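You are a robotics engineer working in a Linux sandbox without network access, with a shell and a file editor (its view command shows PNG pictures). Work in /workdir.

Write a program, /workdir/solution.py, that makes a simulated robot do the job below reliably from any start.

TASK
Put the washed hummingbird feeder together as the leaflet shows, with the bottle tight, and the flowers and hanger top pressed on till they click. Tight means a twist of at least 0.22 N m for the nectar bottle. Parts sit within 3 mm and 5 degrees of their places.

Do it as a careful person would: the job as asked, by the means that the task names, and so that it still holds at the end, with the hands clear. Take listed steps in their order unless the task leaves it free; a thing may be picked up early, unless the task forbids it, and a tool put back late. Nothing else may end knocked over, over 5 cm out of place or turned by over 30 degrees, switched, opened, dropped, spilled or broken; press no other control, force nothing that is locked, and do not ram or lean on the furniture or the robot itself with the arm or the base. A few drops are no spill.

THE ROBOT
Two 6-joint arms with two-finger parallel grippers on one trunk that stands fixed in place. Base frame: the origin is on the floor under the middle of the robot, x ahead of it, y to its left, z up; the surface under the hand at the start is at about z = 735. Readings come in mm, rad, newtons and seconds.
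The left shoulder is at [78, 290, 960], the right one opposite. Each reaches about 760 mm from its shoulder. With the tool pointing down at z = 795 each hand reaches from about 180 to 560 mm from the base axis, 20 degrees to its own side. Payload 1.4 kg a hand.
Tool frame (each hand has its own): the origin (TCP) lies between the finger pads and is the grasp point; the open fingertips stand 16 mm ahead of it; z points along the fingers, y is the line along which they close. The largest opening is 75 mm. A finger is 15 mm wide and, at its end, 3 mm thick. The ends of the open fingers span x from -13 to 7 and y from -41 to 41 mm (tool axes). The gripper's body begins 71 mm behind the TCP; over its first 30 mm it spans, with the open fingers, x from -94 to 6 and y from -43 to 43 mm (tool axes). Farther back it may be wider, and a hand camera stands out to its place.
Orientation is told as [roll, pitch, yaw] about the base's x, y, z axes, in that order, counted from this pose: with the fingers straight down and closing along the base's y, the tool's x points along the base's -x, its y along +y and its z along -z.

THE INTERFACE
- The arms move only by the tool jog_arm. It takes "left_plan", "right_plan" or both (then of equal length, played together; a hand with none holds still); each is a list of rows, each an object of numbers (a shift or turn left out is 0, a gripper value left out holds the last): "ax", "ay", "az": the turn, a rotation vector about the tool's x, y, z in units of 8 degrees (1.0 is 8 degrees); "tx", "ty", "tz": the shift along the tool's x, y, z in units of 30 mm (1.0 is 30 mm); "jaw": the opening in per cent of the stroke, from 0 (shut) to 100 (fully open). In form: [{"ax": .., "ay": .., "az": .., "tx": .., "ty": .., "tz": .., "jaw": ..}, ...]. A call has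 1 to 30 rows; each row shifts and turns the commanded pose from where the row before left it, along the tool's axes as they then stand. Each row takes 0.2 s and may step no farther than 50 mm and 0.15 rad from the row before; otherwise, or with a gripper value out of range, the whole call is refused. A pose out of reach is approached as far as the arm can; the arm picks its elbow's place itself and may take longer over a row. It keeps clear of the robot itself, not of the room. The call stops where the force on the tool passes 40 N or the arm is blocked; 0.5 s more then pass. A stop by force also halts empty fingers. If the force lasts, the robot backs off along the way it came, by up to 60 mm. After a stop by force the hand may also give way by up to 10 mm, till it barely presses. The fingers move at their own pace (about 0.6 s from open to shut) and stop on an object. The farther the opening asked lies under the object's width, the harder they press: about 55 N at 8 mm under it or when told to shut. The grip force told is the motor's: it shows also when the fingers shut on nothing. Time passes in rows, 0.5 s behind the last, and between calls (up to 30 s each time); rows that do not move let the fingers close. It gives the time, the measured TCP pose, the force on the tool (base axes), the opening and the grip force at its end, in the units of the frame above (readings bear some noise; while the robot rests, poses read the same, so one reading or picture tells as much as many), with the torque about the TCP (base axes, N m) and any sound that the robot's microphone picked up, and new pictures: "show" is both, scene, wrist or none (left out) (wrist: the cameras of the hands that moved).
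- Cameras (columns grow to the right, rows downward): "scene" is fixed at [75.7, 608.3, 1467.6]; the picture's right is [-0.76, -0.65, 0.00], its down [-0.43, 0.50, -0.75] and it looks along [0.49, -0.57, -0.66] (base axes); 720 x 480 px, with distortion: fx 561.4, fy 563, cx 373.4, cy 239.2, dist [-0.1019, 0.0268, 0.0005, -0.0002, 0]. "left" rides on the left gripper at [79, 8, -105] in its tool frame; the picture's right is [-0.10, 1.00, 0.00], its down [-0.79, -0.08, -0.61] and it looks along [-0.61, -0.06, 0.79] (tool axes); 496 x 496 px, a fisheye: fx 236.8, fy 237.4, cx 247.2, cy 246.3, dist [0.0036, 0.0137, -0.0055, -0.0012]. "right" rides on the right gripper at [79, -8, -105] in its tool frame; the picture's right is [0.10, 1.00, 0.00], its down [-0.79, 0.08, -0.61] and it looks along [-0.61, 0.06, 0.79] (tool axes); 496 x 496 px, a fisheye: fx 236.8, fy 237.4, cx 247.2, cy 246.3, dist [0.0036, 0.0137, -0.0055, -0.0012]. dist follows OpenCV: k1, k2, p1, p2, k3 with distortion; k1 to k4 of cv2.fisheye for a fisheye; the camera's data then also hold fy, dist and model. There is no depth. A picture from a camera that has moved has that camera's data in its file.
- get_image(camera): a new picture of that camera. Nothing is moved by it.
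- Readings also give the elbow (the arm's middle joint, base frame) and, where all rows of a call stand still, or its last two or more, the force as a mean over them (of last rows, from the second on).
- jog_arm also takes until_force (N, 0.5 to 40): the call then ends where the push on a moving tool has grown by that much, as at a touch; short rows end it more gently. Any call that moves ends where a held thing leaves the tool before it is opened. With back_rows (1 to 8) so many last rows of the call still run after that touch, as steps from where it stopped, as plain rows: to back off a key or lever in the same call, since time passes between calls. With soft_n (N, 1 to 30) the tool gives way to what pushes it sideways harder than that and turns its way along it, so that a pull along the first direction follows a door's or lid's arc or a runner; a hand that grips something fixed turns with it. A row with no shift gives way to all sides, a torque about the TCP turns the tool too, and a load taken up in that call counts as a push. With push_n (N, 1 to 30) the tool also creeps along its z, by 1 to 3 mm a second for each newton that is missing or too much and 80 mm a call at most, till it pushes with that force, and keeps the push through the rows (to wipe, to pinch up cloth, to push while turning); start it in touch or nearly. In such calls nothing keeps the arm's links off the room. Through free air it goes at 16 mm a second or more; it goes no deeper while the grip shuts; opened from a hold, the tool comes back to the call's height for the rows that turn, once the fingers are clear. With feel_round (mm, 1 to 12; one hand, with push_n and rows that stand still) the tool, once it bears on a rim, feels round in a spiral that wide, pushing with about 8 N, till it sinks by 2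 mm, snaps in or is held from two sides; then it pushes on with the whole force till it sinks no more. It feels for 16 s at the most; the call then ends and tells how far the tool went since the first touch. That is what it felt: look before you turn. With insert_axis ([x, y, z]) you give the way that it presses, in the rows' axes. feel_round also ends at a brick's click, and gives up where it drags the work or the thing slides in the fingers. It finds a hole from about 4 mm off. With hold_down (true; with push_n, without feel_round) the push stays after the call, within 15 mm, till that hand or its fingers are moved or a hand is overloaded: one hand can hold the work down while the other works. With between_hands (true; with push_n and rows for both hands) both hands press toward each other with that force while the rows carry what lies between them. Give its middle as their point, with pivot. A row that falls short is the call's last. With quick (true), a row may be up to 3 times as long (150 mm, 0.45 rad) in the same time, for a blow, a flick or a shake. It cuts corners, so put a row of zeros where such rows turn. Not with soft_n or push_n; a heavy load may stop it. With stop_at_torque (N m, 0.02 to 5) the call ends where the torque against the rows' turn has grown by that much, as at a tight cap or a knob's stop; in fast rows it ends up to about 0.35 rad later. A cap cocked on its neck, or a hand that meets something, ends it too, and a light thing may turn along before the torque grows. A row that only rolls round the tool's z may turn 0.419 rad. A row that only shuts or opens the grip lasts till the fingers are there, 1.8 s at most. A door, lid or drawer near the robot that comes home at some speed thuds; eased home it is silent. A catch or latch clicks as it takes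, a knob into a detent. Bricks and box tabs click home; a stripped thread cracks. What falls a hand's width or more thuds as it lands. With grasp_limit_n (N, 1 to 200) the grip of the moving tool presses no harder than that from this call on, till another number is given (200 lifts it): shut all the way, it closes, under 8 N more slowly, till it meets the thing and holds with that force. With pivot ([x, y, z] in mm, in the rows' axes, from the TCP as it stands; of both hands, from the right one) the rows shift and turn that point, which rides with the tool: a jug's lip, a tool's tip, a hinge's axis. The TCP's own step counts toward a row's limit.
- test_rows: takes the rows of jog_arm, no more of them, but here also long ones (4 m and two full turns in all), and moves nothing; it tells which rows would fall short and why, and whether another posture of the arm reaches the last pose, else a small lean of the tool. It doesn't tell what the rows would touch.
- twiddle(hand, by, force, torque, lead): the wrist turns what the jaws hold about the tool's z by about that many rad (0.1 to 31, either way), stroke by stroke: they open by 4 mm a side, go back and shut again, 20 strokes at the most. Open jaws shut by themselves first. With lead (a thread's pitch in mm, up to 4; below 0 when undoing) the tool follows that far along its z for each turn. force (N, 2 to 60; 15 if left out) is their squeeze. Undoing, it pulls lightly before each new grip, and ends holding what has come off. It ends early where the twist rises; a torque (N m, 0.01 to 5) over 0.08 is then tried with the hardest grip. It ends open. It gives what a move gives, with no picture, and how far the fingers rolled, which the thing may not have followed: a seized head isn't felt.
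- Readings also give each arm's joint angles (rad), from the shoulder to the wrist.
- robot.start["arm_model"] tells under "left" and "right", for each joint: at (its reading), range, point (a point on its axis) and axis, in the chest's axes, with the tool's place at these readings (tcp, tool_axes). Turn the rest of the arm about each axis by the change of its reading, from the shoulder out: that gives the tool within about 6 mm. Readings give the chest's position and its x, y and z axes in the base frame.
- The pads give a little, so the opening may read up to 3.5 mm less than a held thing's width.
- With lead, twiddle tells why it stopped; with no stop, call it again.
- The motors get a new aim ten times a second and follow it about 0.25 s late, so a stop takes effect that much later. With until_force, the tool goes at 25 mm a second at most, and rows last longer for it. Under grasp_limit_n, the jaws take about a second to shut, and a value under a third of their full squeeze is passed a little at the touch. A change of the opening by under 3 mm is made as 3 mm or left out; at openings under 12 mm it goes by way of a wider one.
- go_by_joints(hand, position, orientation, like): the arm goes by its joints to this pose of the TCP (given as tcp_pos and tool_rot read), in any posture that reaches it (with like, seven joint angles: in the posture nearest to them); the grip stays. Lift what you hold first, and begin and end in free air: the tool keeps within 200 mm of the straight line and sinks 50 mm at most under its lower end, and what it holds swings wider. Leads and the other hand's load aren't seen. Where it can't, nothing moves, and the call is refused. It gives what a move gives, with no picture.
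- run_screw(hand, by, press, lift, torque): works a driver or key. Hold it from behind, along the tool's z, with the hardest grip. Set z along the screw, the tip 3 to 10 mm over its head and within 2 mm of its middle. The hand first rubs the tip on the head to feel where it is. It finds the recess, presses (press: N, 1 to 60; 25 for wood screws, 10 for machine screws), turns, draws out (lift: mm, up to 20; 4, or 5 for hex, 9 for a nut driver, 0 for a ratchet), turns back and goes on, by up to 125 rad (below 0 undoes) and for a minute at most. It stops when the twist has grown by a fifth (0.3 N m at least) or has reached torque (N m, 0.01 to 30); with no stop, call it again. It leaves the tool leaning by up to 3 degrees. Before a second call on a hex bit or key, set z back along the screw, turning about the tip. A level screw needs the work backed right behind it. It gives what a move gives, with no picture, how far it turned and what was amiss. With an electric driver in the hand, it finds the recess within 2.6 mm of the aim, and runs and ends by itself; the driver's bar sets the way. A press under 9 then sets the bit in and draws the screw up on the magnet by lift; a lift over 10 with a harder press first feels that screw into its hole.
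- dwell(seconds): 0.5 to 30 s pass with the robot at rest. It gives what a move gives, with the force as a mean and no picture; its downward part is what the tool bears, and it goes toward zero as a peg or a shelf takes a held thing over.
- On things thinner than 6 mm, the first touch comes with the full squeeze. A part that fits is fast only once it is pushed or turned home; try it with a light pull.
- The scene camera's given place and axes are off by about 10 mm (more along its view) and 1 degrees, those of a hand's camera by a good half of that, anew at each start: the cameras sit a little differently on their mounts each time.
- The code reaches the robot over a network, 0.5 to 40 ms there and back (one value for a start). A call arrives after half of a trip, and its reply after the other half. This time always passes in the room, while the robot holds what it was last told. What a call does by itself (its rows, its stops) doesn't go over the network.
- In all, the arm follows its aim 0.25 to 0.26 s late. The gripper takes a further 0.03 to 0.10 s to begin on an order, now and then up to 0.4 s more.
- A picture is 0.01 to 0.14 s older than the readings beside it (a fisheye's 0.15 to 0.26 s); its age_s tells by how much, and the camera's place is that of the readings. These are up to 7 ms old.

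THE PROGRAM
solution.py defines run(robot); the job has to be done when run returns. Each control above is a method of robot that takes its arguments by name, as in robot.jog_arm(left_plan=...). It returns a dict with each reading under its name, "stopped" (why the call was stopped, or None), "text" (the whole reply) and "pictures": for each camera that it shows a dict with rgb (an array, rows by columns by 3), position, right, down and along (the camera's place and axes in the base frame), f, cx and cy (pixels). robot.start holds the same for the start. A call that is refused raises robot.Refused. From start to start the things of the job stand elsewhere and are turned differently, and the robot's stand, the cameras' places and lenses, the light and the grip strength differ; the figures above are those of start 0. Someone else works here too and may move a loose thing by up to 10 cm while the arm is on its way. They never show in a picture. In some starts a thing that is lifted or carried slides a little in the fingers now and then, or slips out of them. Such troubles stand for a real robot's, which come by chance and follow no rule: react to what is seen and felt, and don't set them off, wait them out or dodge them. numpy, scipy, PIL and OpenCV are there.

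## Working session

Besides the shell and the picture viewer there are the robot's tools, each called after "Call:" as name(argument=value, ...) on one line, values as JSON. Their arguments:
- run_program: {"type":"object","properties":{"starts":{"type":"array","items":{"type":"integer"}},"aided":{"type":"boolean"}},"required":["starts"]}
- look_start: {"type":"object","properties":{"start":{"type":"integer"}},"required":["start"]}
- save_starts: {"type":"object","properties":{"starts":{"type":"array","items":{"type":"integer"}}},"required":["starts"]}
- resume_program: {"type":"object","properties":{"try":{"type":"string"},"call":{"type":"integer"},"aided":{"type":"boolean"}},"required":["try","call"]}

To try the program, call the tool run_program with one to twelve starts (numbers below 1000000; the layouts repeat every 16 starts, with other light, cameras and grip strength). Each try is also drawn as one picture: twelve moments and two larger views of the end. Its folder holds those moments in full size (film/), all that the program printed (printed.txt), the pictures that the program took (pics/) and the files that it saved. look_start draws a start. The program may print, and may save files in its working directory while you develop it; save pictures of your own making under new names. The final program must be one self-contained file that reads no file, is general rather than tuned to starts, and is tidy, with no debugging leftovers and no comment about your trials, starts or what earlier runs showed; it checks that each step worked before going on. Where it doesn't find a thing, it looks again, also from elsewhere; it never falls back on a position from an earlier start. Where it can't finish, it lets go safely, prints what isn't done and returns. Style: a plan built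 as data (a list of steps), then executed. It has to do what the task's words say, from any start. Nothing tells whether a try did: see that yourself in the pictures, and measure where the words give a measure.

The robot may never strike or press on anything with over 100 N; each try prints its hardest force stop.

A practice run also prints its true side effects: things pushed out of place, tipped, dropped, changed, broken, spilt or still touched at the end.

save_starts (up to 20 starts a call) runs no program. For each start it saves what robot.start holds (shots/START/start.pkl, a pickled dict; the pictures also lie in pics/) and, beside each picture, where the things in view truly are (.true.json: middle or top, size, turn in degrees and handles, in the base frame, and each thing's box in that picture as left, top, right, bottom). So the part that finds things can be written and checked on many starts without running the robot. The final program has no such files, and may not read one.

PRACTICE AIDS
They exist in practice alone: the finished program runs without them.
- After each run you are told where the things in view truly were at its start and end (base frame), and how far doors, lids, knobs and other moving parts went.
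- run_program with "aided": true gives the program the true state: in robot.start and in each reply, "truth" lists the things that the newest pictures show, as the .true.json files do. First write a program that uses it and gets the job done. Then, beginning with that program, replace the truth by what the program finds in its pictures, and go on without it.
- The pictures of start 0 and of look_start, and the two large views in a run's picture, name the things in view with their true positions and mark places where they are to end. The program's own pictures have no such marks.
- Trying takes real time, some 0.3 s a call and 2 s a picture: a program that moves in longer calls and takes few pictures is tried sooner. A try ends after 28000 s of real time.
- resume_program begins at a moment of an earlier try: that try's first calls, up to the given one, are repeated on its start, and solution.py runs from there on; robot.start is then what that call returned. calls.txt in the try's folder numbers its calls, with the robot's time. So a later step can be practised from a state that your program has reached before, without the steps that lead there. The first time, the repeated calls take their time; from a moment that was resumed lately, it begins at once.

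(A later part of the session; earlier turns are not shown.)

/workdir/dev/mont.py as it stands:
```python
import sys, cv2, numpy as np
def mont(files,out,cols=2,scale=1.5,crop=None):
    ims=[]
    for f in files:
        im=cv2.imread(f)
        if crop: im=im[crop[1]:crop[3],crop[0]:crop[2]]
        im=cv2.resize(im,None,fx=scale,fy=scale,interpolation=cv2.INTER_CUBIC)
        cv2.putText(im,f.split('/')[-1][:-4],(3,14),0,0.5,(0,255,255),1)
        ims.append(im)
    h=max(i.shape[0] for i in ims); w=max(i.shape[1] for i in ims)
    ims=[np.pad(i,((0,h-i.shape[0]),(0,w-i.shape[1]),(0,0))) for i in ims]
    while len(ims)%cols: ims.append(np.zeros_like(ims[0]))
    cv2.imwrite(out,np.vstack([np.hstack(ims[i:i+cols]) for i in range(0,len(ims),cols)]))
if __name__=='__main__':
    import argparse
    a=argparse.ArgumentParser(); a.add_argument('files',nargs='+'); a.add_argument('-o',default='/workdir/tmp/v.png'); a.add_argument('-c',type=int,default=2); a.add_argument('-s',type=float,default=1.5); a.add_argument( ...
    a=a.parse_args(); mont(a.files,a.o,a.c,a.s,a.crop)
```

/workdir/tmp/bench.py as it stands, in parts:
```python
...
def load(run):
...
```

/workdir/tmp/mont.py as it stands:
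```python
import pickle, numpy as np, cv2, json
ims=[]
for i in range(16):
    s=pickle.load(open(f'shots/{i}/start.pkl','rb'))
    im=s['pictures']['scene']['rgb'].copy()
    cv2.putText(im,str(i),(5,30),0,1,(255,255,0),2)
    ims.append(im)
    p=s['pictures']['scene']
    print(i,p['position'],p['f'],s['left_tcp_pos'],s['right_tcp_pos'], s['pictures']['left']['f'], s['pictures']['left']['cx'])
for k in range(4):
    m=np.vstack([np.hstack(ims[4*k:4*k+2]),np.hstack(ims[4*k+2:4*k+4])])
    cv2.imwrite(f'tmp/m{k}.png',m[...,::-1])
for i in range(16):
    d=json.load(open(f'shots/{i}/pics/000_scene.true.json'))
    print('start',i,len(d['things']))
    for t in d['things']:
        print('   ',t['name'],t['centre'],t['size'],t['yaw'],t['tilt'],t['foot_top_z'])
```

View /workdir/runs/052_start66/film.png

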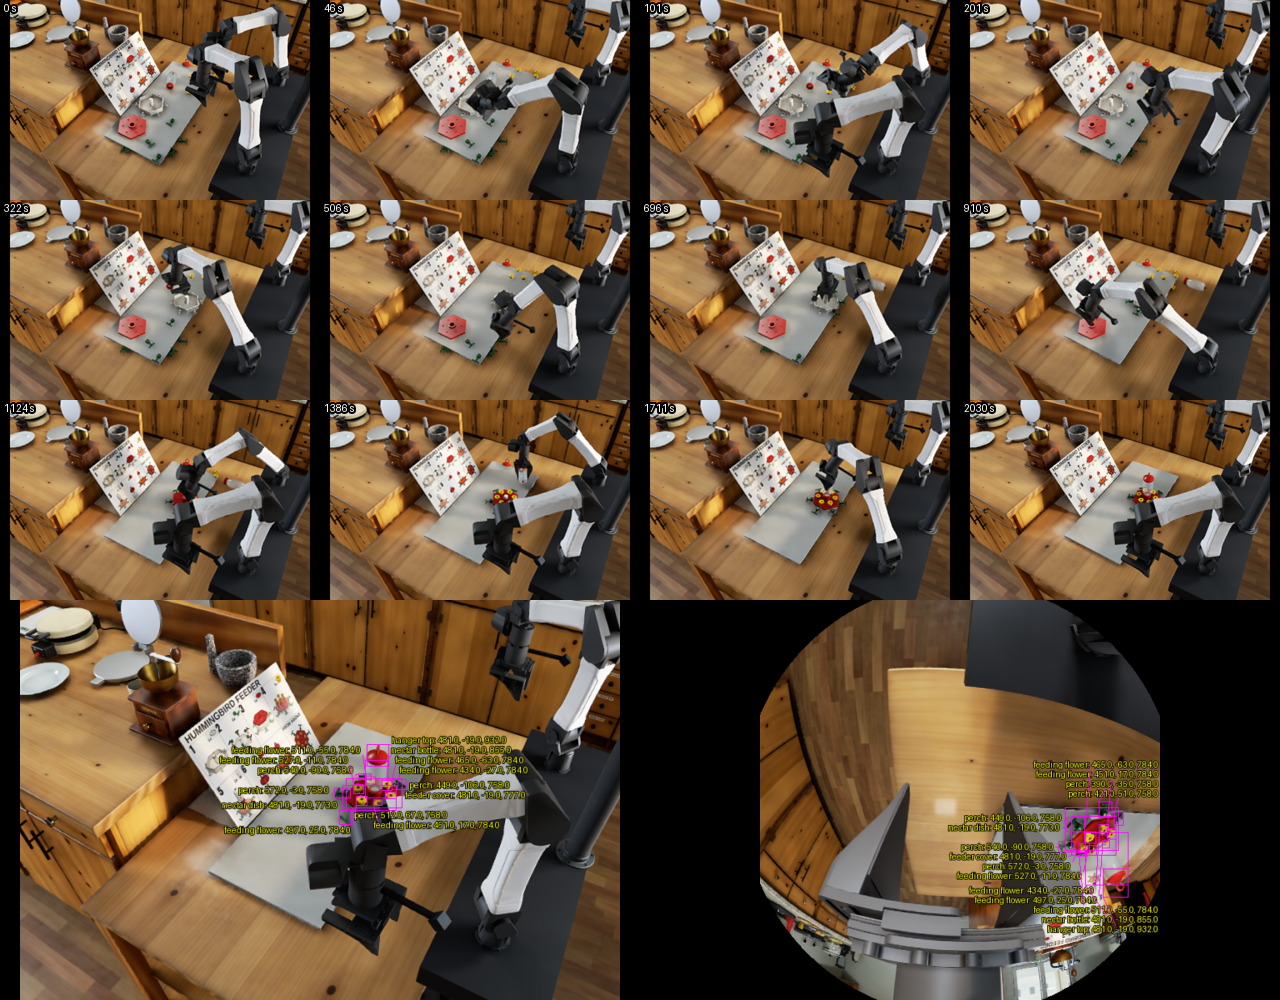

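Call:
run_program(starts=[64,65,67,68,69,70,71,73,76,77,78,79])

```text
start 64: the program ran to its end; ended at 1899 s after 1116 calls; force stops 0; side effects: none; picture: runs/053_start64/film.png
truly, at the start (base frame, mm): nectar dish middle [613.0, -9.0, 773.0], turned 98.0 degrees; feeder cover middle [640.0, 235.0, 758.0], turned -90.0 degrees; perch middle [518.0, 305.0, 754.0], turned 180.0 degrees; perch middle [366.0, 256.0, 742.0], turned -111.0 degrees; perch middle [577.0, 127.0, 754.0], turned -78.0 degrees; perch middle [431.0, 265.0, 754.0], turned -18.0 degrees; perch middle [498.0, 375.0, 747.0], turned -30.0 degrees; perch middle [353.0, -66.0, 742.0], turned 100.0 degrees; feeding flower middle [515.0, -201.0, 755.0], turned -163.0 degrees; feeding flower middle [477.0, -289.0, 755.0], turned 21.0 degrees; feeding flower middle [498.0, -393.0, 743.0], turned 173.0 degrees; feeding flower middle [601.0, -395.0, 743.0], turned 34.0 degrees; feeding flower middle [391.0, -262.0, 743.0], turned -143.0 degrees; feeding flower middle [517.0, -337.0, 755.0], turned -179.0 degrees; nectar bottle middle [655.0, -200.0, 814.0], turned -90.0 degrees; hanger top middle [602.0, -273.0, 769.0], turned -9.0 degrees
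truly, at the end (base frame, mm): nectar dish middle [471.0, -4.0, 773.0], turned -174.0 degrees; feeder cover middle [471.0, -4.0, 777.0], turned -114.0 degrees; perch middle [417.0, 71.0, 758.0], turned 126.0 degrees; perch middle [562.0, 5.0, 758.0], turned 6.0 degrees; perch middle [524.0, -79.0, 758.0], turned -54.0 degrees; perch middle [508.0, 80.0, 758.0], turned 66.0 degrees; perch middle [379.0, -13.0, 758.0], turned -174.0 degrees; perch middle [433.0, -88.0, 758.0], turned -114.0 degrees; feeding flower middle [424.0, -9.0, 784.0], turned 176.0 degrees; feeding flower middle [443.0, 34.0, 784.0], turned 121.0 degrees; feeding flower middle [490.0, 39.0, 784.0], turned -85.0 degrees; feeding flower middle [517.0, 0.0, 784.0], turned 123.0 degrees; feeding flower middle [451.0, -47.0, 784.0], turned 146.0 degrees; feeding flower middle [498.0, -42.0, 784.0], turned 177.0 degrees; nectar bottle middle [471.0, -4.0, 855.0], turned -94.0 degrees; hanger top middle [471.0, -4.0, 932.0], turned 43.0 degrees
set the bottle on the post: the right arm stopped (stopped in row 6 (right hand): the held thing left the tool; the commanded pose is now the measured one)

start 65: the program ran to its end; ended at 2020 s after 1183 calls; force stops 0; side effects: none; picture: runs/053_start65/film.png
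truly, at the start (base frame, mm): nectar dish middle [618.0, 23.0, 773.0], turned -177.0 degrees; feeder cover middle [648.0, 397.0, 758.0], turned -160.0 degrees; perch middle [518.0, 355.0, 754.0], turned 180.0 degrees; perch middle [353.0, 289.0, 742.0], turned 50.0 degrees; perch middle [599.0, 184.0, 754.0], turned -84.0 degrees; perch middle [445.0, 342.0, 754.0], turned 98.0 degrees; perch middle [486.0, 254.0, 754.0], turned -132.0 degrees; perch middle [373.0, 84.0, 742.0], turned -49.0 degrees; feeding flower middle [558.0, -153.0, 755.0], turned -58.0 degrees; feeding flower middle [447.0, -282.0, 755.0], turned 13.0 degrees; feeding flower middle [576.0, -208.0, 755.0], turned 80.0 degrees; feeding flower middle [511.0, -377.0, 743.0], turned 40.0 degrees; feeding flower middle [506.0, -193.0, 755.0], turned 175.0 degrees; feeding flower middle [369.0, -189.0, 743.0], turned -149.0 degrees; nectar bottle middle [655.0, -150.0, 814.0], turned -90.0 degrees; hanger top middle [613.0, -275.0, 769.0], turned -72.0 degrees
truly, at the end (base frame, mm): nectar dish middle [489.0, -22.0, 773.0], turned -107.0 degrees; feeder cover middle [489.0, -23.0, 777.0], turned 133.0 degrees; perch middle [399.0, -44.0, 758.0], turned -164.0 degrees; perch middle [425.0, 45.0, 758.0], turned 134.0 degrees; perch middle [515.0, 66.0, 758.0], turned 73.0 degrees; perch middle [578.0, -1.0, 758.0], turned 13.0 degrees; perch middle [462.0, -111.0, 758.0], turned -107.0 degrees; perch middle [552.0, -89.0, 758.0], turned -45.0 degrees; feeding flower middle [443.0, -33.0, 784.0], turned -157.0 degrees; feeding flower middle [502.0, 23.0, 784.0], turned 55.0 degrees; feeding flower middle [521.0, -57.0, 784.0], turned 99.0 degrees; feeding flower middle [535.0, -12.0, 784.0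], turned 6.0 degrees; feeding flower middle [457.0, 12.0, 784.0], turned -79.0 degrees; feeding flower middle [476.0, -68.0, 784.0], turned 135.0 degrees; nectar bottle middle [489.0, -22.0, 855.0], turned -94.0 degrees; hanger top middle [489.0, -22.0, 932.0], turned -31.0 degrees

start 67: the program ran to its end; ended at 2133 s after 1203 calls; force stops 0; side effects: none; picture: runs/053_start67/film.png
truly, at the start (base frame, mm): nectar dish middle [600.0, -60.0, 773.0], turned -90.0 degrees; feeder cover middle [640.0, 185.0, 758.0], turned -90.0 degrees; perch middle [514.0, 255.0, 754.0], turned -141.0 degrees; perch middle [573.0, 328.0, 742.0], turned 71.0 degrees; perch middle [529.0, 63.0, 754.0], turned 179.0 degrees; perch middle [432.0, 242.0, 754.0], turned -107.0 degrees; perch middle [451.0, 139.0, 754.0], turned -107.0 degrees; perch middle [444.0, 69.0, 754.0], turned -120.0 degrees; feeding flower middle [505.0, -210.0, 755.0], turned -53.0 degrees; feeding flower middle [500.0, -326.0, 755.0], turned 136.0 degrees; feeding flower middle [388.0, -330.0, 743.0], turned -174.0 degrees; feeding flower middle [551.0, -327.0, 755.0], turned -9.0 degrees; feeding flower middle [505.0, -471.0, 743.0], turned 78.0 degrees; feeding flower middle [575.0, -417.0, 755.0], turned -85.0 degrees; nectar bottle middle [585.0, -198.0, 774.0], turned -97.0 degrees; hanger top middle [672.0, -443.0, 763.0], turned 167.0 degrees
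truly, at the end (base frame, mm): nectar dish middle [459.0, -19.0, 773.0], turned -174.0 degrees; feeder cover middle [459.0, -19.0, 777.0], turned -114.0 degrees; perch middle [422.0, -104.0, 758.0], turned -114.0 degrees; perch middle [368.0, -29.0, 758.0], turned -174.0 degrees; perch middle [496.0, 65.0, 758.0], turned 66.0 degrees; perch middle [513.0, -93.0, 758.0], turned -54.0 degrees; perch middle [404.0, 55.0, 758.0], turned 126.0 degrees; perch middle [550.0, -9.0, 758.0], turned 6.0 degrees; feeding flower middle [412.0, -24.0, 784.0], turned -53.0 degrees; feeding flower middle [440.0, -62.0, 784.0], turned 63.0 degrees; feeding flower middle [487.0, -57.0, 784.0], turned 168.0 degrees; feeding flower middle [431.0, 19.0, 784.0], turned 160.0 degrees; feeding flower middle [506.0, -14.0, 784.0], turned -16.0 degrees; feeding flower middle [478.0, 24.0, 784.0], turned -36.0 degrees; nectar bottle middle [459.0, -19.0, 855.0], turned 145.0 degrees; hanger top middle [459.0, -19.0, 932.0], turned -164.0 degrees
set the dish ready: the bottle lies otherwise than it seemed to
click the six flowers onto the cover: the flower lies otherwise than it seemed to
click the six flowers onto the cover: the flower lies otherwise than it seemed to
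click the six flowers onto the cover: the flower lies otherwise than it seemed to

start 68: the program ran to its end; ended at 2251 s after 1276 calls; force stops 0; side effects: none; picture: runs/053_start68/film.png
truly, at the start (base frame, mm): nectar dish middle [634.0, 47.0, 773.0], turned 4.0 degrees; feeder cover middle [640.0, 413.0, 758.0], turned -167.0 degrees; perch middle [519.0, 411.0, 754.0], turned 76.0 degrees; perch middle [452.0, 331.0, 754.0], turned 80.0 degrees; perch middle [546.0, 219.0, 754.0], turned 157.0 degrees; perch middle [459.0, 420.0, 754.0], turned 162.0 degrees; perch middle [386.0, 327.0, 742.0], turned 118.0 degrees; perch middle [397.0, -34.0, 749.0], turned 87.0 degrees; feeding flower middle [481.0, -33.0, 755.0], turned 2.0 degrees; feeding flower middle [365.0, -245.0, 743.0], turned -152.0 degrees; feeding flower middle [573.0, -298.0, 743.0], turned -95.0 degrees; feeding flower middle [752.0, -182.0, 743.0], turned 145.0 degrees; feeding flower middle [423.0, -295.0, 743.0], turned 68.0 degrees; feeding flower middle [520.0, -291.0, 743.0], turned 153.0 degrees; nectar bottle middle [700.0, -109.0, 774.0], turned -83.0 degrees; hanger top middle [606.0, -127.0, 769.0], turned -35.0 degrees
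truly, at the end (base frame, mm): nectar dish middle [485.0, -15.0, 773.0], turned -128.0 degrees; feeder cover middle [485.0, -15.0, 777.0], turned 112.0 degrees; perch middle [576.0, -28.0, 758.0], turned -8.0 degrees; perch middle [519.0, -100.0, 758.0], turned -68.0 degrees; perch middle [541.0, 57.0, 758.0], turned 52.0 degrees; perch middle [393.0, -2.0, 758.0], turned 172.0 degrees; perch middle [428.0, -88.0, 758.0], turned -128.0 degrees; perch middle [450.0, 70.0, 758.0], turned 112.0 degrees; feeding flower middle [438.0, -9.0, 784.0], turned -40.0 degrees; feeding flower middle [467.0, 28.0, 784.0], turned -86.0 degrees; feeding flower middle [513.0, 22.0, 784.0], turned -126.0 degrees; feeding flower middle [531.0, -21.0, 784.0], turned 57.0 degrees; feeding flower middle [502.0, -59.0, 784.0], turned -28.0 degrees; feeding flower middle [456.0, -52.0, 784.0], turned 131.0 degrees; nectar bottle middle [485.0, -15.0, 855.0], turned -168.0 degrees; hanger top middle [485.0, -15.0, 932.0], turned -33.0 degrees
set the dish ready: there is no clear way
set the dish ready: the fingers do not get to the dish
click the six flowers onto the cover: a place is out of reach
set the bottle on the post: the bottle lies otherwise than it seemed to
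set the bottle on the post: the bottle lies otherwise than it seemed to
set the bottle on the post: the bottle lies otherwise than it seemed to
set the bottle on the post: the bottle lies otherwise than it seemed to

start 69: the program ran to its end; ended at 1902 s after 1113 calls; force stops 0; side effects: none; picture: runs/053_start69/film.png
truly, at the start (base frame, mm): nectar dish middle [600.0, 40.0, 773.0], turned -90.0 degrees; feeder cover middle [640.0, 285.0, 758.0], turned -90.0 degrees; perch middle [518.0, 355.0, 754.0], turned 180.0 degrees; perch middle [368.0, 299.0, 742.0], turned 10.0 degrees; perch middle [518.0, 205.0, 754.0], turned -180.0 degrees; perch middle [454.0, 379.0, 754.0], turned -59.0 degrees; perch middle [433.0, 259.0, 754.0], turned -174.0 degrees; perch middle [374.0, 3.0, 742.0], turned 46.0 degrees; feeding flower middle [538.0, -100.0, 755.0], turned -100.0 degrees; feeding flower middle [484.0, -209.0, 755.0], turned -56.0 degrees; feeding flower middle [548.0, -254.0, 755.0], turned 139.0 degrees; feeding flower middle [409.0, -170.0, 755.0], turned -56.0 degrees; feeding flower middle [373.0, -239.0, 743.0], turned -148.0 degrees; feeding flower middle [612.0, -348.0, 743.0], turned -150.0 degrees; nectar bottle middle [701.0, -148.0, 774.0], turned -139.0 degrees; hanger top middle [678.0, -337.0, 764.0], turned -65.0 degrees
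truly, at the end (base frame, mm): nectar dish middle [477.0, 8.0, 773.0], turned 134.0 degrees; feeder cover middle [477.0, 9.0, 777.0], turned -166.0 degrees; perch middle [414.0, 75.0, 758.0], turned 133.0 degrees; perch middle [541.0, -58.0, 758.0], turned -45.0 degrees; perch middle [567.0, 30.0, 758.0], turned 14.0 degrees; perch middle [388.0, -13.0, 758.0], turned -166.0 degrees; perch middle [503.0, 97.0, 758.0], turned 74.0 degrees; perch middle [451.0, -79.0, 758.0], turned -106.0 degrees; feeding flower middle [490.0, 54.0, 784.0], turned -75.0 degrees; feeding flower middle [464.0, -36.0, 784.0], turned -153.0 degrees; feeding flower middle [509.0, -25.0, 784.0], turned 114.0 degrees; feeding flower middle [431.0, -2.0, 784.0], turned -98.0 degrees; feeding flower middle [445.0, 43.0, 784.0], turned -179.0 degrees; feeding flower middle [523.0, 20.0, 784.0], turned -141.0 degrees; nectar bottle middle [477.0, 8.0, 855.0], turned 123.0 degrees; hanger top middle [293.0, 31.0, 757.0], turned 46.0 degrees
click the hanger top onto the bottle: the hanger is not where it should be
click the hanger top onto the bottle: the hanger is not where it should be
click the hanger top onto the bottle: the hanger is not where it should be
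click the hanger top onto the bottle: the hanger is out of reach
click the hanger top onto the bottle: the hanger is out of reach
click the hanger top onto the bottle: the hanger is out of reach
click the hanger top onto the bottle: the hanger is out of reach
click the hanger top onto the bottle: the hanger is out of reach
click the hanger top onto the bottle: the hanger is out of reach
click the hanger top onto the bottle: the hanger is out of reach
click the hanger top onto the bottle: the hanger is out of reach
click the hanger top onto the bottle: the hanger is out of reach
click the hanger top onto the bottle: the hanger is out of reach
click the hanger top onto the bottle: the hanger is out of reach
Not done: click the hanger top onto the bottle

start 70: the program ran to its end; ended at 2161 s after 1228 calls; force stops 0; side effects: none; picture: runs/053_start70/film.png
truly, at the start (base frame, mm): nectar dish middle [608.0, 10.0, 773.0], turned 3.0 degrees; feeder cover middle [640.0, 285.0, 758.0], turned -90.0 degrees; perch middle [514.0, 350.0, 754.0], turned -99.0 degrees; perch middle [649.0, 395.0, 754.0], turned 113.0 degrees; perch middle [512.0, 206.0, 754.0], turned -7.0 degrees; perch middle [446.0, 355.0, 754.0], turned -180.0 degrees; perch middle [375.0, 318.0, 742.0], turned 61.0 degrees; perch middle [362.0, 37.0, 742.0], turned 151.0 degrees; feeding flower middle [538.0, -130.0, 755.0], turned -99.0 degrees; feeding flower middle [373.0, -187.0, 743.0], turned -49.0 degrees; feeding flower middle [502.0, -290.0, 755.0], turned -91.0 degrees; feeding flower middle [479.0, -194.0, 755.0], turned -154.0 degrees; feeding flower middle [349.0, -261.0, 743.0], turned -69.0 degrees; feeding flower middle [416.0, -353.0, 743.0],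 turned 93.0 degrees; nectar bottle middle [680.0, -142.0, 774.0], turned 144.0 degrees; hanger top middle [687.0, -265.0, 769.0], turned 26.0 degrees
truly, at the end (base frame, mm): nectar dish middle [486.0, -10.0, 773.0], turned 128.0 degrees; feeder cover middle [486.0, -10.0, 777.0], turned -172.0 degrees; perch middle [520.0, 76.0, 758.0], turned 68.0 degrees; perch middle [395.0, -23.0, 758.0], turned -172.0 degrees; perch middle [543.0, -82.0, 758.0], turned -51.0 degrees; perch middle [428.0, 63.0, 758.0], turned 129.0 degrees; perch middle [452.0, -95.0, 758.0], turned -112.0 degrees; perch middle [577.0, 4.0, 758.0], turned 9.0 degrees; feeding flower middle [469.0, -53.0, 784.0], turned 55.0 degrees; feeding flower middle [532.0, -3.0, 784.0], turned -29.0 degrees; feeding flower middle [457.0, 27.0, 784.0], turned 26.0 degrees; feeding flower middle [439.0, -17.0, 784.0], turned -156.0 degrees; feeding flower middle [503.0, 34.0, 784.0], turned 11.0 degrees; feeding flower middle [515.0, -46.0, 784.0], turned 109.0 degrees; nectar bottle middle [486.0, -10.0, 855.0], turned 88.0 degrees; hanger top middle [486.0, -10.0, 932.0], turned 63.0 degrees
set the dish ready: the left arm stopped (stopped in row 1 (left hand): the held thing left the tool; the commanded pose is now the measured one)

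start 71: the program ran to its end; ended at 2251 s after 1283 calls; force stops 0; side effects: none; picture: runs/053_start71/film.png
truly, at the start (base frame, mm): nectar dish middle [600.0, -10.0, 773.0], turned -90.0 degrees; feeder cover middle [681.0, 318.0, 757.0], turned 12.0 degrees; perch middle [448.0, 255.0, 754.0], turned 88.0 degrees; perch middle [357.0, 326.0, 742.0], turned 165.0 degrees; perch middle [518.0, 155.0, 754.0], turned 180.0 degrees; perch middle [449.0, 315.0, 754.0], turned -93.0 degrees; perch middle [547.0, 368.0, 749.0], turned 135.0 degrees; perch middle [388.0, 130.0, 749.0], turned -178.0 degrees; feeding flower middle [461.0, -107.0, 755.0], turned 5.0 degrees; feeding flower middle [388.0, -349.0, 743.0], turned -102.0 degrees; feeding flower middle [350.0, -264.0, 743.0], turned -101.0 degrees; feeding flower middle [779.0, -284.0, 743.0], turned -138.0 degrees; feeding flower middle [544.0, -380.0, 746.0], turned 94.0 degrees; feeding flower middle [696.0, -396.0, 743.0], turned 127.0 degrees; nectar bottle middle [596.0, -190.0, 774.0], turned 90.0 degrees; hanger top middle [612.0, -308.0, 769.0], turned -162.0 degrees
truly, at the end (base frame, mm): nectar dish middle [474.0, -5.0, 773.0], turned -49.0 degrees; feeder cover middle [474.0, -5.0, 777.0], turned 11.0 degrees; perch middle [504.0, 83.0, 758.0], turned 70.0 degrees; perch middle [535.0, -73.0, 758.0], turned -46.0 degrees; perch middle [444.0, -92.0, 758.0], turned -109.0 degrees; perch middle [564.0, 13.0, 758.0], turned 11.0 degrees; perch middle [413.0, 65.0, 758.0], turned 130.0 degrees; perch middle [383.0, -22.0, 758.0], turned -169.0 degrees; feeding flower middle [428.0, -14.0, 784.0], turned -32.0 degrees; feeding flower middle [443.0, 31.0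, 784.0], turned 3.0 degrees; feeding flower middle [458.0, -49.0, 784.0], turned -159.0 degrees; feeding flower middle [520.0, 4.0, 784.0], turned 21.0 degrees; feeding flower middle [489.0, 40.0, 784.0], turned -45.0 degrees; feeding flower middle [505.0, -40.0, 784.0], turned 84.0 degrees; nectar bottle middle [474.0, -5.0, 855.0], turned -119.0 degrees; hanger top middle [474.0, -5.0, 932.0], turned -163.0 degrees
click the six flowers onto the cover: the flower lies otherwise than it seemed to

start 73: the program ran to its end; ended at 2338 s after 1327 calls; force stops 0; side effects: none; picture: runs/053_start73/film.png
truly, at the start (base frame, mm): nectar dish middle [600.0, -10.0, 773.0], turned -90.0 degrees; feeder cover middle [640.0, 235.0, 758.0], turned -90.0 degrees; perch middle [518.0, 305.0, 754.0], turned 180.0 degrees; perch middle [349.0, 221.0, 742.0], turned -91.0 degrees; perch middle [491.0, 176.0, 754.0], turned 83.0 degrees; perch middle [446.0, 305.0, 754.0], turned 180.0 degrees; perch middle [537.0, 396.0, 742.0], turned 52.0 degrees; perch middle [387.0, -127.0, 747.0], turned 90.0 degrees; feeding flower middle [522.0, -137.0, 755.0], turned 24.0 degrees; feeding flower middle [578.0, -415.0, 743.0], turned -112.0 degrees; feeding flower middle [419.0, -405.0, 743.0], turned 132.0 degrees; feeding flower middle [489.0, -413.0, 743.0], turned -126.0 degrees; feeding flower middle [407.0, -294.0, 755.0], turned 70.0 degrees; feeding flower middle [713.0, -233.0, 755.0], turned 162.0 degrees; nectar bottle middle [619.0, -212.0, 774.0], turned -46.0 degrees; hanger top middle [697.0, -334.0, 769.0], turned 112.0 degrees
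truly, at the end (base frame, mm): nectar dish middle [470.0, -4.0, 773.0], turned -52.0 degrees; feeder cover middle [470.0, -4.0, 777.0], turned -112.0 degrees; perch middle [561.0, 8.0, 758.0], turned 9.0 degrees; perch middle [504.0, 81.0, 758.0], turned 69.0 degrees; perch middle [435.0, -90.0, 758.0], turned -112.0 degrees; perch middle [526.0, -77.0, 758.0], turned -52.0 degrees; perch middle [413.0, 69.0, 758.0], turned 129.0 degrees; perch middle [378.0, -17.0, 758.0], turned -172.0 degrees; feeding flower middle [424.0, -10.0, 784.0], turned 75.0 degrees; feeding flower middle [488.0, 40.0, 784.0], turned -44.0 degrees; feeding flower middle [452.0, -47.0, 784.0], turned 63.0 degrees; feeding flower middle [499.0, -41.0, 784.0], turned -130.0 degrees; feeding flower middle [441.0, 33.0, 784.0], turned 177.0 degrees; feeding flower middle [517.0, 2.0, 784.0], turned -76.0 degrees; nectar bottle middle [470.0, -4.0, 855.0], turned 110.0 degrees; hanger top middle [470.0, -4.0, 932.0], turned 108.0 degrees
tune the arms to the work: the right hand's sightings of the dish do not agree
click the six flowers onto the cover: the fingers missed the flower
click the six flowers onto the cover: the flower is hidden
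click the six flowers onto the cover: the flower is hidden
click the six flowers onto the cover: the flower is hidden

start 76: the program ran to its end; ended at 1832 s after 1019 calls; force stops 0; side effects: none; picture: runs/053_start76/film.png
truly, at the start (base frame, mm): nectar dish middle [597.0, 52.0, 773.0], turned -170.0 degrees; feeder cover middle [640.0, 335.0, 758.0], turned -90.0 degrees; perch middle [491.0, 377.0, 754.0], turned -176.0 degrees; perch middle [528.0, 474.0, 742.0], turned 148.0 degrees; perch middle [536.0, 222.0, 754.0], turned 157.0 degrees; perch middle [421.0, 425.0, 754.0], turned -1.0 degrees; perch middle [486.0, 321.0, 754.0], turned -168.0 degrees; perch middle [386.0, 213.0, 749.0], turned -26.0 degrees; feeding flower middle [565.0, -81.0, 755.0], turned 19.0 degrees; feeding flower middle [433.0, -286.0, 743.0], turned -44.0 degrees; feeding flower middle [546.0, -282.0, 744.0], turned -162.0 degrees; feeding flower middle [465.0, -177.0, 755.0], turned 174.0 degrees; feeding flower middle [464.0, -225.0, 755.0], turned 180.0 degrees; feeding flower middle [370.0, -193.0, 743.0], turned 88.0 degrees; nectar bottle middle [685.0, -91.0, 774.0], turned 28.0 degrees; hanger top middle [692.0, -188.0, 769.0], turned -42.0 degrees
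truly, at the end (base frame, mm): nectar dish middle [468.0, -3.0, 773.0], turned 115.0 degrees; feeder cover middle [468.0, -3.0, 777.0], turned 175.0 degrees; perch middle [506.0, -87.0, 758.0], turned -65.0 degrees; perch middle [376.0, 6.0, 758.0], turned 173.0 degrees; perch middle [520.0, 72.0, 758.0], turned 55.0 degrees; perch middle [560.0, -12.0, 758.0], turned -6.0 degrees; perch middle [414.0, -78.0, 758.0], turned -125.0 degrees; perch middle [429.0, 80.0, 758.0], turned 115.0 degrees; feeding flower middle [515.0, -7.0, 784.0], turned 10.0 degrees; feeding flower middle [487.0, -46.0, 784.0], turned -134.0 degrees; feeding flower middle [495.0, 35.0, 784.0], turned 144.0 degrees; feeding flower middle [421.0, 1.0, 784.0], turned 120.0 degrees; feeding flower middle [448.0, 40.0, 784.0], turned 70.0 degrees; feeding flower middle [441.0, -41.0, 784.0], turned -5.0 degrees; nectar bottle middle [468.0, -3.0, 855.0], turned -111.0 degrees; hanger top middle [468.0, -3.0, 932.0], turned -10.0 degrees

start 77: the program ran to its end; ended at 2195 s after 1266 calls; force stops 0; side effects: none; picture: runs/053_start77/film.png
truly, at the start (base frame, mm): nectar dish middle [646.0, 109.0, 773.0], turned -89.0 degrees; feeder cover middle [639.0, 397.0, 758.0], turned -168.0 degrees; perch middle [518.0, 405.0, 754.0], turned -180.0 degrees; perch middle [518.0, 330.0, 754.0], turned 180.0 degrees; perch middle [575.0, 259.0, 754.0], turned 132.0 degrees; perch middle [455.0, 425.0, 754.0], turned 58.0 degrees; perch middle [358.0, 428.0, 742.0], turned -38.0 degrees; perch middle [395.0, 163.0, 751.0], turned 105.0 degrees; feeding flower middle [510.0, -119.0, 755.0], turned -83.0 degrees; feeding flower middle [780.0, -211.0, 743.0],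 turned -36.0 degrees; feeding flower middle [452.0, -74.0, 755.0], turned -79.0 degrees; feeding flower middle [376.0, -163.0, 743.0], turned -97.0 degrees; feeding flower middle [455.0, -318.0, 743.0], turned 129.0 degrees; feeding flower middle [573.0, -300.0, 743.0], turned 52.0 degrees; nectar bottle middle [601.0, -52.0, 774.0], turned -158.0 degrees; hanger top middle [591.0, -223.0, 769.0], turned 75.0 degrees
truly, at the end (base frame, mm): nectar dish middle [472.0, 12.0, 773.0], turned -171.0 degrees; feeder cover middle [472.0, 12.0, 777.0], turned 129.0 degrees; perch middle [531.0, -60.0, 758.0], turned -50.0 degrees; perch middle [439.0, -74.0, 758.0], turned -111.0 degrees; perch middle [414.0, 83.0, 758.0], turned 129.0 degrees; perch middle [563.0, 26.0, 758.0], turned 10.0 degrees; perch middle [381.0, -3.0, 758.0], turned -172.0 degrees; perch middle [505.0, 98.0, 758.0], turned 69.0 degrees; feeding flower middle [455.0, -32.0, 784.0], turned -130.0 degrees; feeding flower middle [519.0, 20.0, 784.0], turned -95.0 degrees; feeding flower middle [426.0, 5.0, 784.0], turned -144.0 degrees; feeding flower middle [443.0, 49.0, 784.0], turned 24.0 degrees; feeding flower middle [489.0, 56.0, 784.0], turned 75.0 degrees; feeding flower middle [502.0, -24.0, 784.0], turned -30.0 degrees; nectar bottle middle [472.0, 12.0, 855.0], turned -174.0 degrees; hanger top middle [472.0, 12.0, 932.0], turned 73.0 degrees
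set the dish ready: the flower lies otherwise than it seemed to

start 78: the program ran to its end; ended at 2869 s after 1512 calls; force stops 0; side effects: none; picture: runs/053_start78/film.png
truly, at the start (base frame, mm): nectar dish middle [600.0, 90.0, 773.0], turned -90.0 degrees; feeder cover middle [676.0, 413.0, 758.0], turned -179.0 degrees; perch middle [502.0, 433.0, 754.0], turned -3.0 degrees; perch middle [518.0, 330.0, 754.0], turned -180.0 degrees; perch middle [581.0, 230.0, 754.0], turned -166.0 degrees; perch middle [446.0, 405.0, 754.0], turned -180.0 degrees; perch middle [446.0, 330.0, 754.0], turned -180.0 degrees; perch middle [358.0, 275.0, 742.0], turned -134.0 degrees; feeding flower middle [471.0, -46.0, 755.0], turned -16.0 degrees; feeding flower middle [394.0, -115.0, 746.0], turned 69.0 degrees; feeding flower middle [715.0, -189.0, 755.0], turned 79.0 degrees; feeding flower middle [388.0, -266.0, 743.0], turned 179.0 degrees; feeding flower middle [551.0, -163.0, 755.0], turned -176.0 degrees; feeding flower middle [530.0, -259.0, 755.0], turned -134.0 degrees; nectar bottle middle [590.0, -96.0, 774.0], turned 35.0 degrees; hanger top middle [635.0, -229.0, 769.0], turned -35.0 degrees
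truly, at the end (base frame, mm): nectar dish middle [384.0, 162.0, 771.0], turned 3.0 degrees; feeder cover middle [383.0, 162.0, 775.0], turned -178.0 degrees; perch middle [476.0, 166.0, 766.0], turned 4.0 degrees; perch middle [335.0, 239.0, 751.0], turned 123.0 degrees; perch middle [343.0, 80.0, 752.0], turned -115.0 degrees; perch middle [294.0, 157.0, 746.0], turned -175.0 degrees; perch middle [427.0, 244.0, 761.0], turned 63.0 degrees; perch middle [434.0, 84.0, 762.0], turned -56.0 degrees; feeding flower middle [357.0, 202.0, 779.0], turned -99.0 degrees; feeding flower middle [361.0, 120.0, 780.0], turned -47.0 degrees; feeding flower middle [429.0, 164.0, 787.0], turned -128.0 degrees; feeding flower middle [404.0, 204.0, 784.0], turned 22.0 degrees; feeding flower middle [336.0, 160.0, 777.0], turned 133.0 degrees; feeding flower middle [407.0, 122.0, 785.0], turned 180.0 degrees; nectar bottle middle [375.0, 162.0, 852.0], turned 111.0 degrees; hanger top middle [635.0, -229.0, 769.0], turned -35.0 degrees
put the six perches on their pegs: the bottle is gone from its place
click the six flowers onto the cover: the flower lies otherwise than it seemed to
click the six flowers onto the cover: the flower does not go on
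click the six flowers onto the cover: the fingers missed the flower
click the six flowers onto the cover: the flower lies otherwise than it seemed to
click the six flowers onto the cover: the flower lies otherwise than it seemed to
click the six flowers onto the cover: the fingers missed the flower
click the six flowers onto the cover: the flower lies otherwise than it seemed to
click the six flowers onto the cover: the flower did not come along
Not done: screw the bottle tight
Not done: click the hanger top onto the bottle

start 79: the program ran to its end; ended at 2196 s after 1313 calls; force stops 0; side effects: none; picture: runs/053_start79/film.png
truly, at the start (base frame, mm): nectar dish middle [600.0, 40.0, 773.0], turned -90.0 degrees; feeder cover middle [640.0, 285.0, 758.0], turned -90.0 degrees; perch middle [495.0, 293.0, 754.0], turned 48.0 degrees; perch middle [369.0, 295.0, 742.0], turned -52.0 degrees; perch middle [521.0, 204.0, 754.0], turned 33.0 degrees; perch middle [446.0, 355.0, 754.0], turned -180.0 degrees; perch middle [509.0, 419.0, 749.0], turned 80.0 degrees; perch middle [446.0, 155.0, 754.0], turned 110.0 degrees; feeding flower middle [518.0, -144.0, 755.0], turned -39.0 degrees; feeding flower middle [400.0, -333.0, 743.0], turned -170.0 degrees; feeding flower middle [457.0, -96.0, 755.0], turned -11.0 degrees; feeding flower middle [358.0, -282.0, 743.0], turned 127.0 degrees; feeding flower middle [567.0, -374.0, 743.0], turned 10.0 degrees; feeding flower middle [750.0, -239.0, 743.0], turned 105.0 degrees; nectar bottle middle [609.0, -152.0, 774.0], turned 35.0 degrees; hanger top middle [662.0, -289.0, 769.0], turned 70.0 degrees
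truly, at the end (base frame, mm): nectar dish middle [470.0, -13.0, 773.0], turned -58.0 degrees; feeder cover middle [469.0, -13.0, 777.0], turned -178.0 degrees; perch middle [513.0, 69.0, 758.0], turned 62.0 degrees; perch middle [562.0, -9.0, 758.0], turned 2.0 degrees; perch middle [426.0, -94.0, 758.0], turned -117.0 degrees; perch middle [519.0, -91.0, 758.0], turned -58.0 degrees; perch middle [421.0, 66.0, 758.0], turned 123.0 degrees; perch middle [377.0, -16.0, 758.0], turned -177.0 degrees; feeding flower middle [447.0, -55.0, 784.0], turned -115.0 degrees; feeding flower middle [444.0, 27.0, 784.0], turned 47.0 degrees; feeding flower middle [422.0, -15.0, 784.0], turned -69.0 degrees; feeding flower middle [491.0, 28.0, 784.0], turned 125.0 degrees; feeding flower middle [516.0, -12.0, 784.0], turned -43.0 degrees; feeding flower middle [494.0, -53.0, 784.0], turned -112.0 degrees; nectar bottle middle [470.0, -13.0, 855.0], turned -112.0 degrees; hanger top middle [470.0, -13.0, 932.0], turned 97.0 degrees
put the six perches on their pegs: the perch lies otherwise than it seemed to
click the six flowers onto the cover: the flower lies otherwise than it seemed to
click the six flowers onto the cover: the flower is not where it should be
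click the six flowers onto the cover: the bottle is gone from its place
```

```bash
cd /workdir; ls runs/053_start69 runs/053_start69/film; ls runs/053_start69/pics | wc -l; ls runs/053_start69/pics | tail -5; tail -12 runs/053_start69/calls.txt | cut -c1-250; wc runs/053_start69/calls.txt
```

```text
runs/053_start69:
calls.txt
film
film.png
pics
printed.txt
solution.py

runs/053_start69/film:
00_0s.png
01_45s.png
02_96s.png
03_150s.png
04_269s.png
05_435s.png
06_678s.png
07_889s.png
08_1100s.png
09_1290s.png
10_1587s.png
11_1902s.png
458
923_left.png
959_left.json
959_left.png
997_left.json
997_left.png
1102 1880.0 s jog_arm
1103 1880.7 s jog_arm
1104 1881.7 s jog_arm
1105 1886.0 s jog_arm
1106 1887.3 s jog_arm
1107 1888.0 s jog_arm
1108 1888.8 s jog_arm
1109 1889.7 s jog_arm
1110 1891.4 s jog_arm
1111 1893.6 s jog_arm
1112 1898.2 s jog_arm
1113 1902.4 s jog_arm
 1113  4452 22865 runs/053_start69/calls.txt
```

View /workdir/runs/053_start78/film.png

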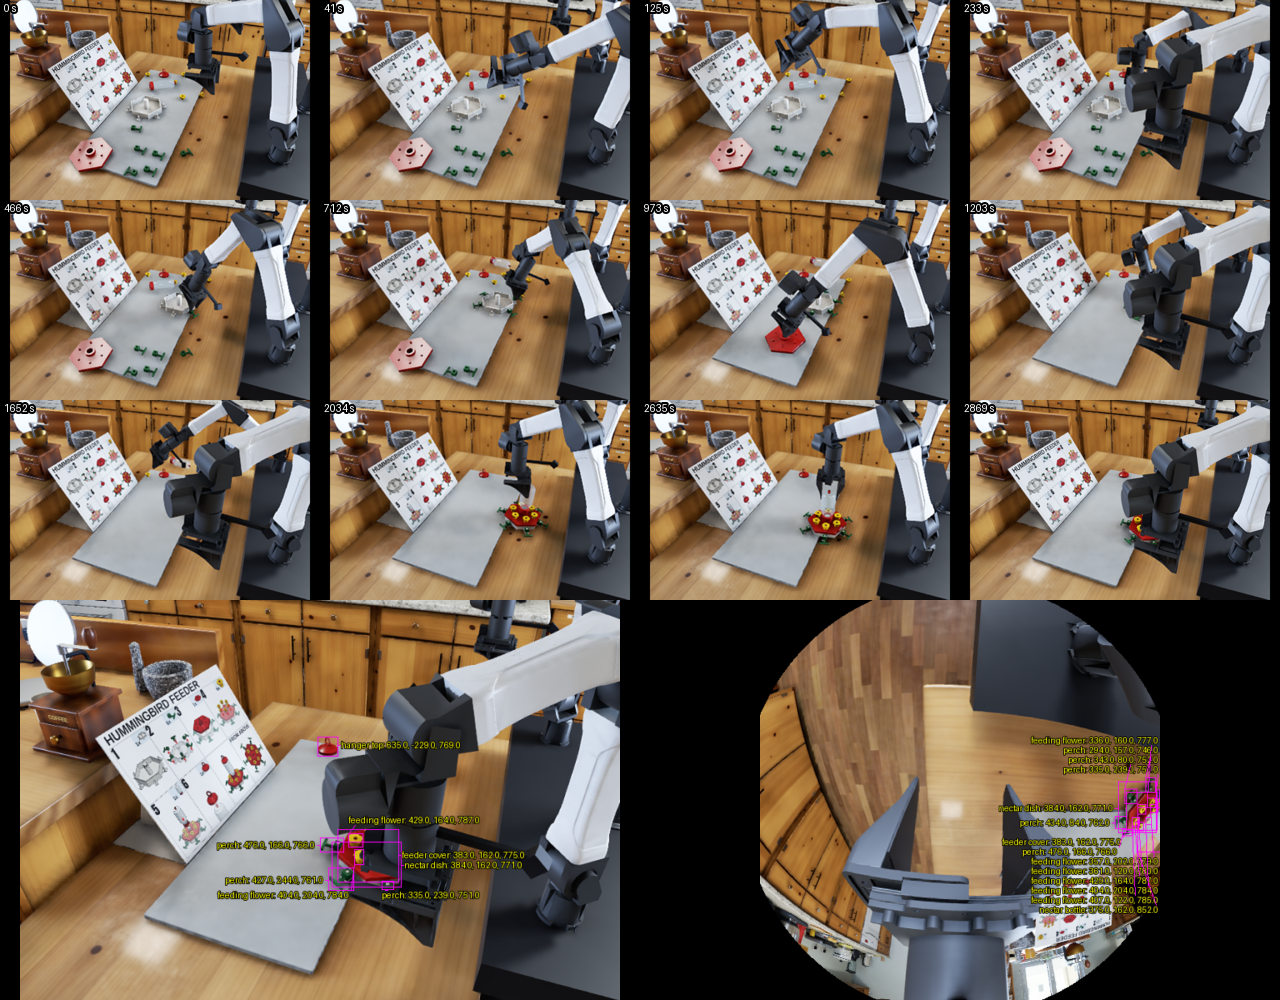

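```bash
cd /workdir/runs/053_start78 && awk '$2>1700 && $2<2040' calls.txt | sed -n '1p;$p'; python3 - <<'EOF'
import glob,re
T={int(l.split()[0]):float(l.split()[1]) for l in open('calls.txt')}
fs=sorted(glob.glob('pics/*.png'),key=lambda f:int(re.search(r'(\d+)_',f)[1]))
print([(f[5:-4],T.get(int(re.search(r'(\d+)_',f)[1]))) for f in fs if 1700<T.get(int(re.search(r'(\d+)_',f)[1]),0)<2100])
EOF
cat pics/$(ls pics | grep json | tail -1)
```

```text
792 1704.1 s jog_arm
982 2038.7 s jog_arm
[('796_right', 1709.9), ('799_right', 1712.9), ('807_right', 1729.7), ('811_right', 1738.5), ('813_right', 1743.7), ('815_right', 1746.3), ('817_right', 1748.3), ('826_right', 1765.3), ('829_right', 1767.7), ('835_right', 1772.4), ('840_right', 1776.5), ('844_right', 1784.3), ('847_right', 1796.9), ('853_right', 1806.9), ('856_right', 1811.4), ('862_right', 1825.6), ('866_right', 1835.1), ('868_right', 1837.6), ('870_right', 1839.7), ('872_right', 1841.5), ('874_right', 1843.8), ('877_right', 1848.9), ('886_right', 1866.7), ('889_right', 1869.4), ('893_right', 1875.7), ('907_right', 1910.1), ('912_left', 1917.8), ('918_left', 1941.1), ('922_left', 1945.8), ('924_left', 1949.9), ('926_left', 1953.9), ('928_left', 1955.3), ('930_left', 1960.6), ('941_left', 1975.0), ('945_right', 1982.9), ('951_right', 1992.5), ('954_right', 1998.3), ('958_right', 2003.0), ('960_right', 2005.1), ('962_right', 2007.8), ('964_right', 2011.6), ('966_right', 2015.5), ('968_right', 2017.0), ('970_right', 2022.3), ('972_right', 2025.3), ('977_right', 2033.1), ('982_left', 2038.7), ('997_left', 2064.1), ('1002_left', 2070.8), ('1017_left', 2095.0)]
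{"position": [248.4, 28.6, 992.3], "right": [-0.1279, 0.9918, 0.0058], "down": [0.7349, 0.0908, 0.6721], "along": [0.666, 0.0902, -0.7405], "f": 236.8, "cx": 247.2, "cy": 246.3, "fy": 237.4, "dist": [0.0036, 0.0137, -0.0055, -0.0012], "model": "fisheye", "age_s": 0.176}
```

```bash
cd /workdir/runs/053_start78/pics && python3 /workdir/dev/mont.py 811_right.png 817_right.png 826_right.png 844_right.png 862_right.png 866_right.png 877_right.png 886_right.png 893_right.png 907_right.png 912_left.png 930_left.png 945_right.png 977_right.png 982_left.png -c 5 -s 0.62
```

```text
(no output)
```

View /workdir/tmp/v.png

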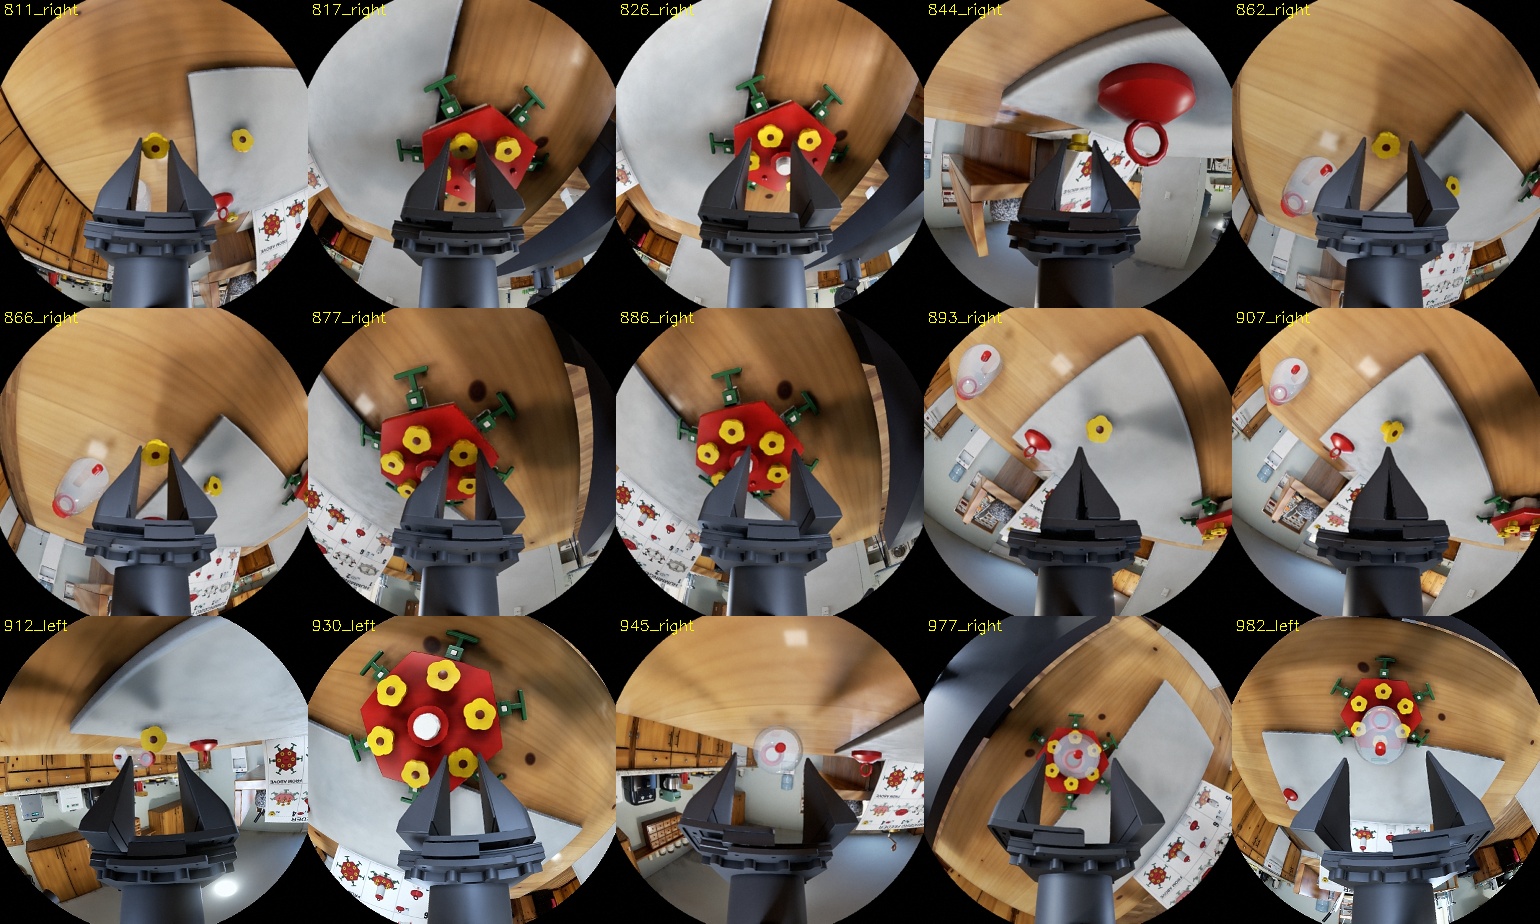

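```bash
cd /workdir/runs/053_start78 && python3 - <<'EOF'
import glob,re,json
T={int(l.split()[0]):float(l.split()[1]) for l in open('calls.txt')}
fs=sorted(glob.glob('pics/*.png'),key=lambda f:int(re.search(r'(\d+)_',f)[1]))
out=[]
for f in fs:
    n=int(re.search(r'(\d+)_',f)[1])
    if 430<n<815:
        j=json.load(open(f[:-3]+'json')); p=j['position']; a=j['along']; s=(790-p[2])/a[2]
        out.append(f"{n}{f.split('_')[1][0]}({p[0]:.0f},{p[1]:.0f})")
print(' '.join(out))
EOF
```

```text
433l(278,-98) 436l(416,-70) 444l(417,-71) 449l(417,-74) 453l(417,-74) 459l(508,74) 465l(510,65) 470l(408,444) 475l(409,444) 479l(408,444) 481l(464,-8) 483l(470,-20) 485l(465,-16) 487l(465,-16) 489l(465,-16) 494l(464,-16) 499l(538,384) 506l(549,381) 508l(551,382) 512l(549,380) 515l(383,280) 523l(376,276) 526l(437,277) 530l(440,274) 535l(441,271) 538l(440,272) 542l(439,272) 544l(523,50) 546l(528,46) 548l(527,46) 550l(527,45) 553l(527,45) 559l(527,45) 563r(234,-99) 566r(234,-88) 575r(249,-84) 577r(250,-84) 581r(250,-85) 583r(466,10) 585r(469,7) 587r(470,7) 589r(479,8) 591r(479,8) 593r(479,9) 595r(485,7) 607r(486,7) 609r(485,6) 620r(486,5) 622r(484,4) 625r(496,10) 627r(487,14) 629r(467,11) 632r(452,11) 634r(434,11) 636r(420,9) 638r(414,16) 640r(420,13) 642r(408,10) 644r(389,10) 646r(379,17) 649r(375,21) 651r(364,25) 653r(352,25) 655r(341,29) 658r(330,-249) 664r(323,-249) 667r(337,-307) 672r(345,-298) 679r(329,-304) 682r(400,-344) 685r(516,-80) 693r(520,-75) 697r(518,-76) 699r(315,-22) 702r(318,-21) 704r(319,-21) 706r(319,-23) 708r(317,-26) 710r(318,-25) 720r(318,-26) 723r(315,-316) 732r(318,-315) 736r(316,-315) 738r(271,-67) 740r(268,-66) 743r(270,-66) 752r(268,-67) 755r(450,-231) 763r(454,-225) 769r(459,-208) 774r(465,-210) 778r(463,-210) 780r(317,4) 782r(315,4) 784r(319,7) 787r(317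,6) 796r(316,5) 799r(380,-303) 807r(384,-299) 811r(381,-299) 813r(379,-73)
```

```bash
cd /workdir/runs/053_start78/pics && python3 /workdir/dev/mont.py 566_right.png 577_right.png 581_right.png 583_right.png 587_right.png 595_right.png 609_right.png 622_right.png 625_right.png 629_right.png 640_right.png 655_right.png -c 4 -s 1.3 --crop 100 90 400 340
```

```text
(no output)
```

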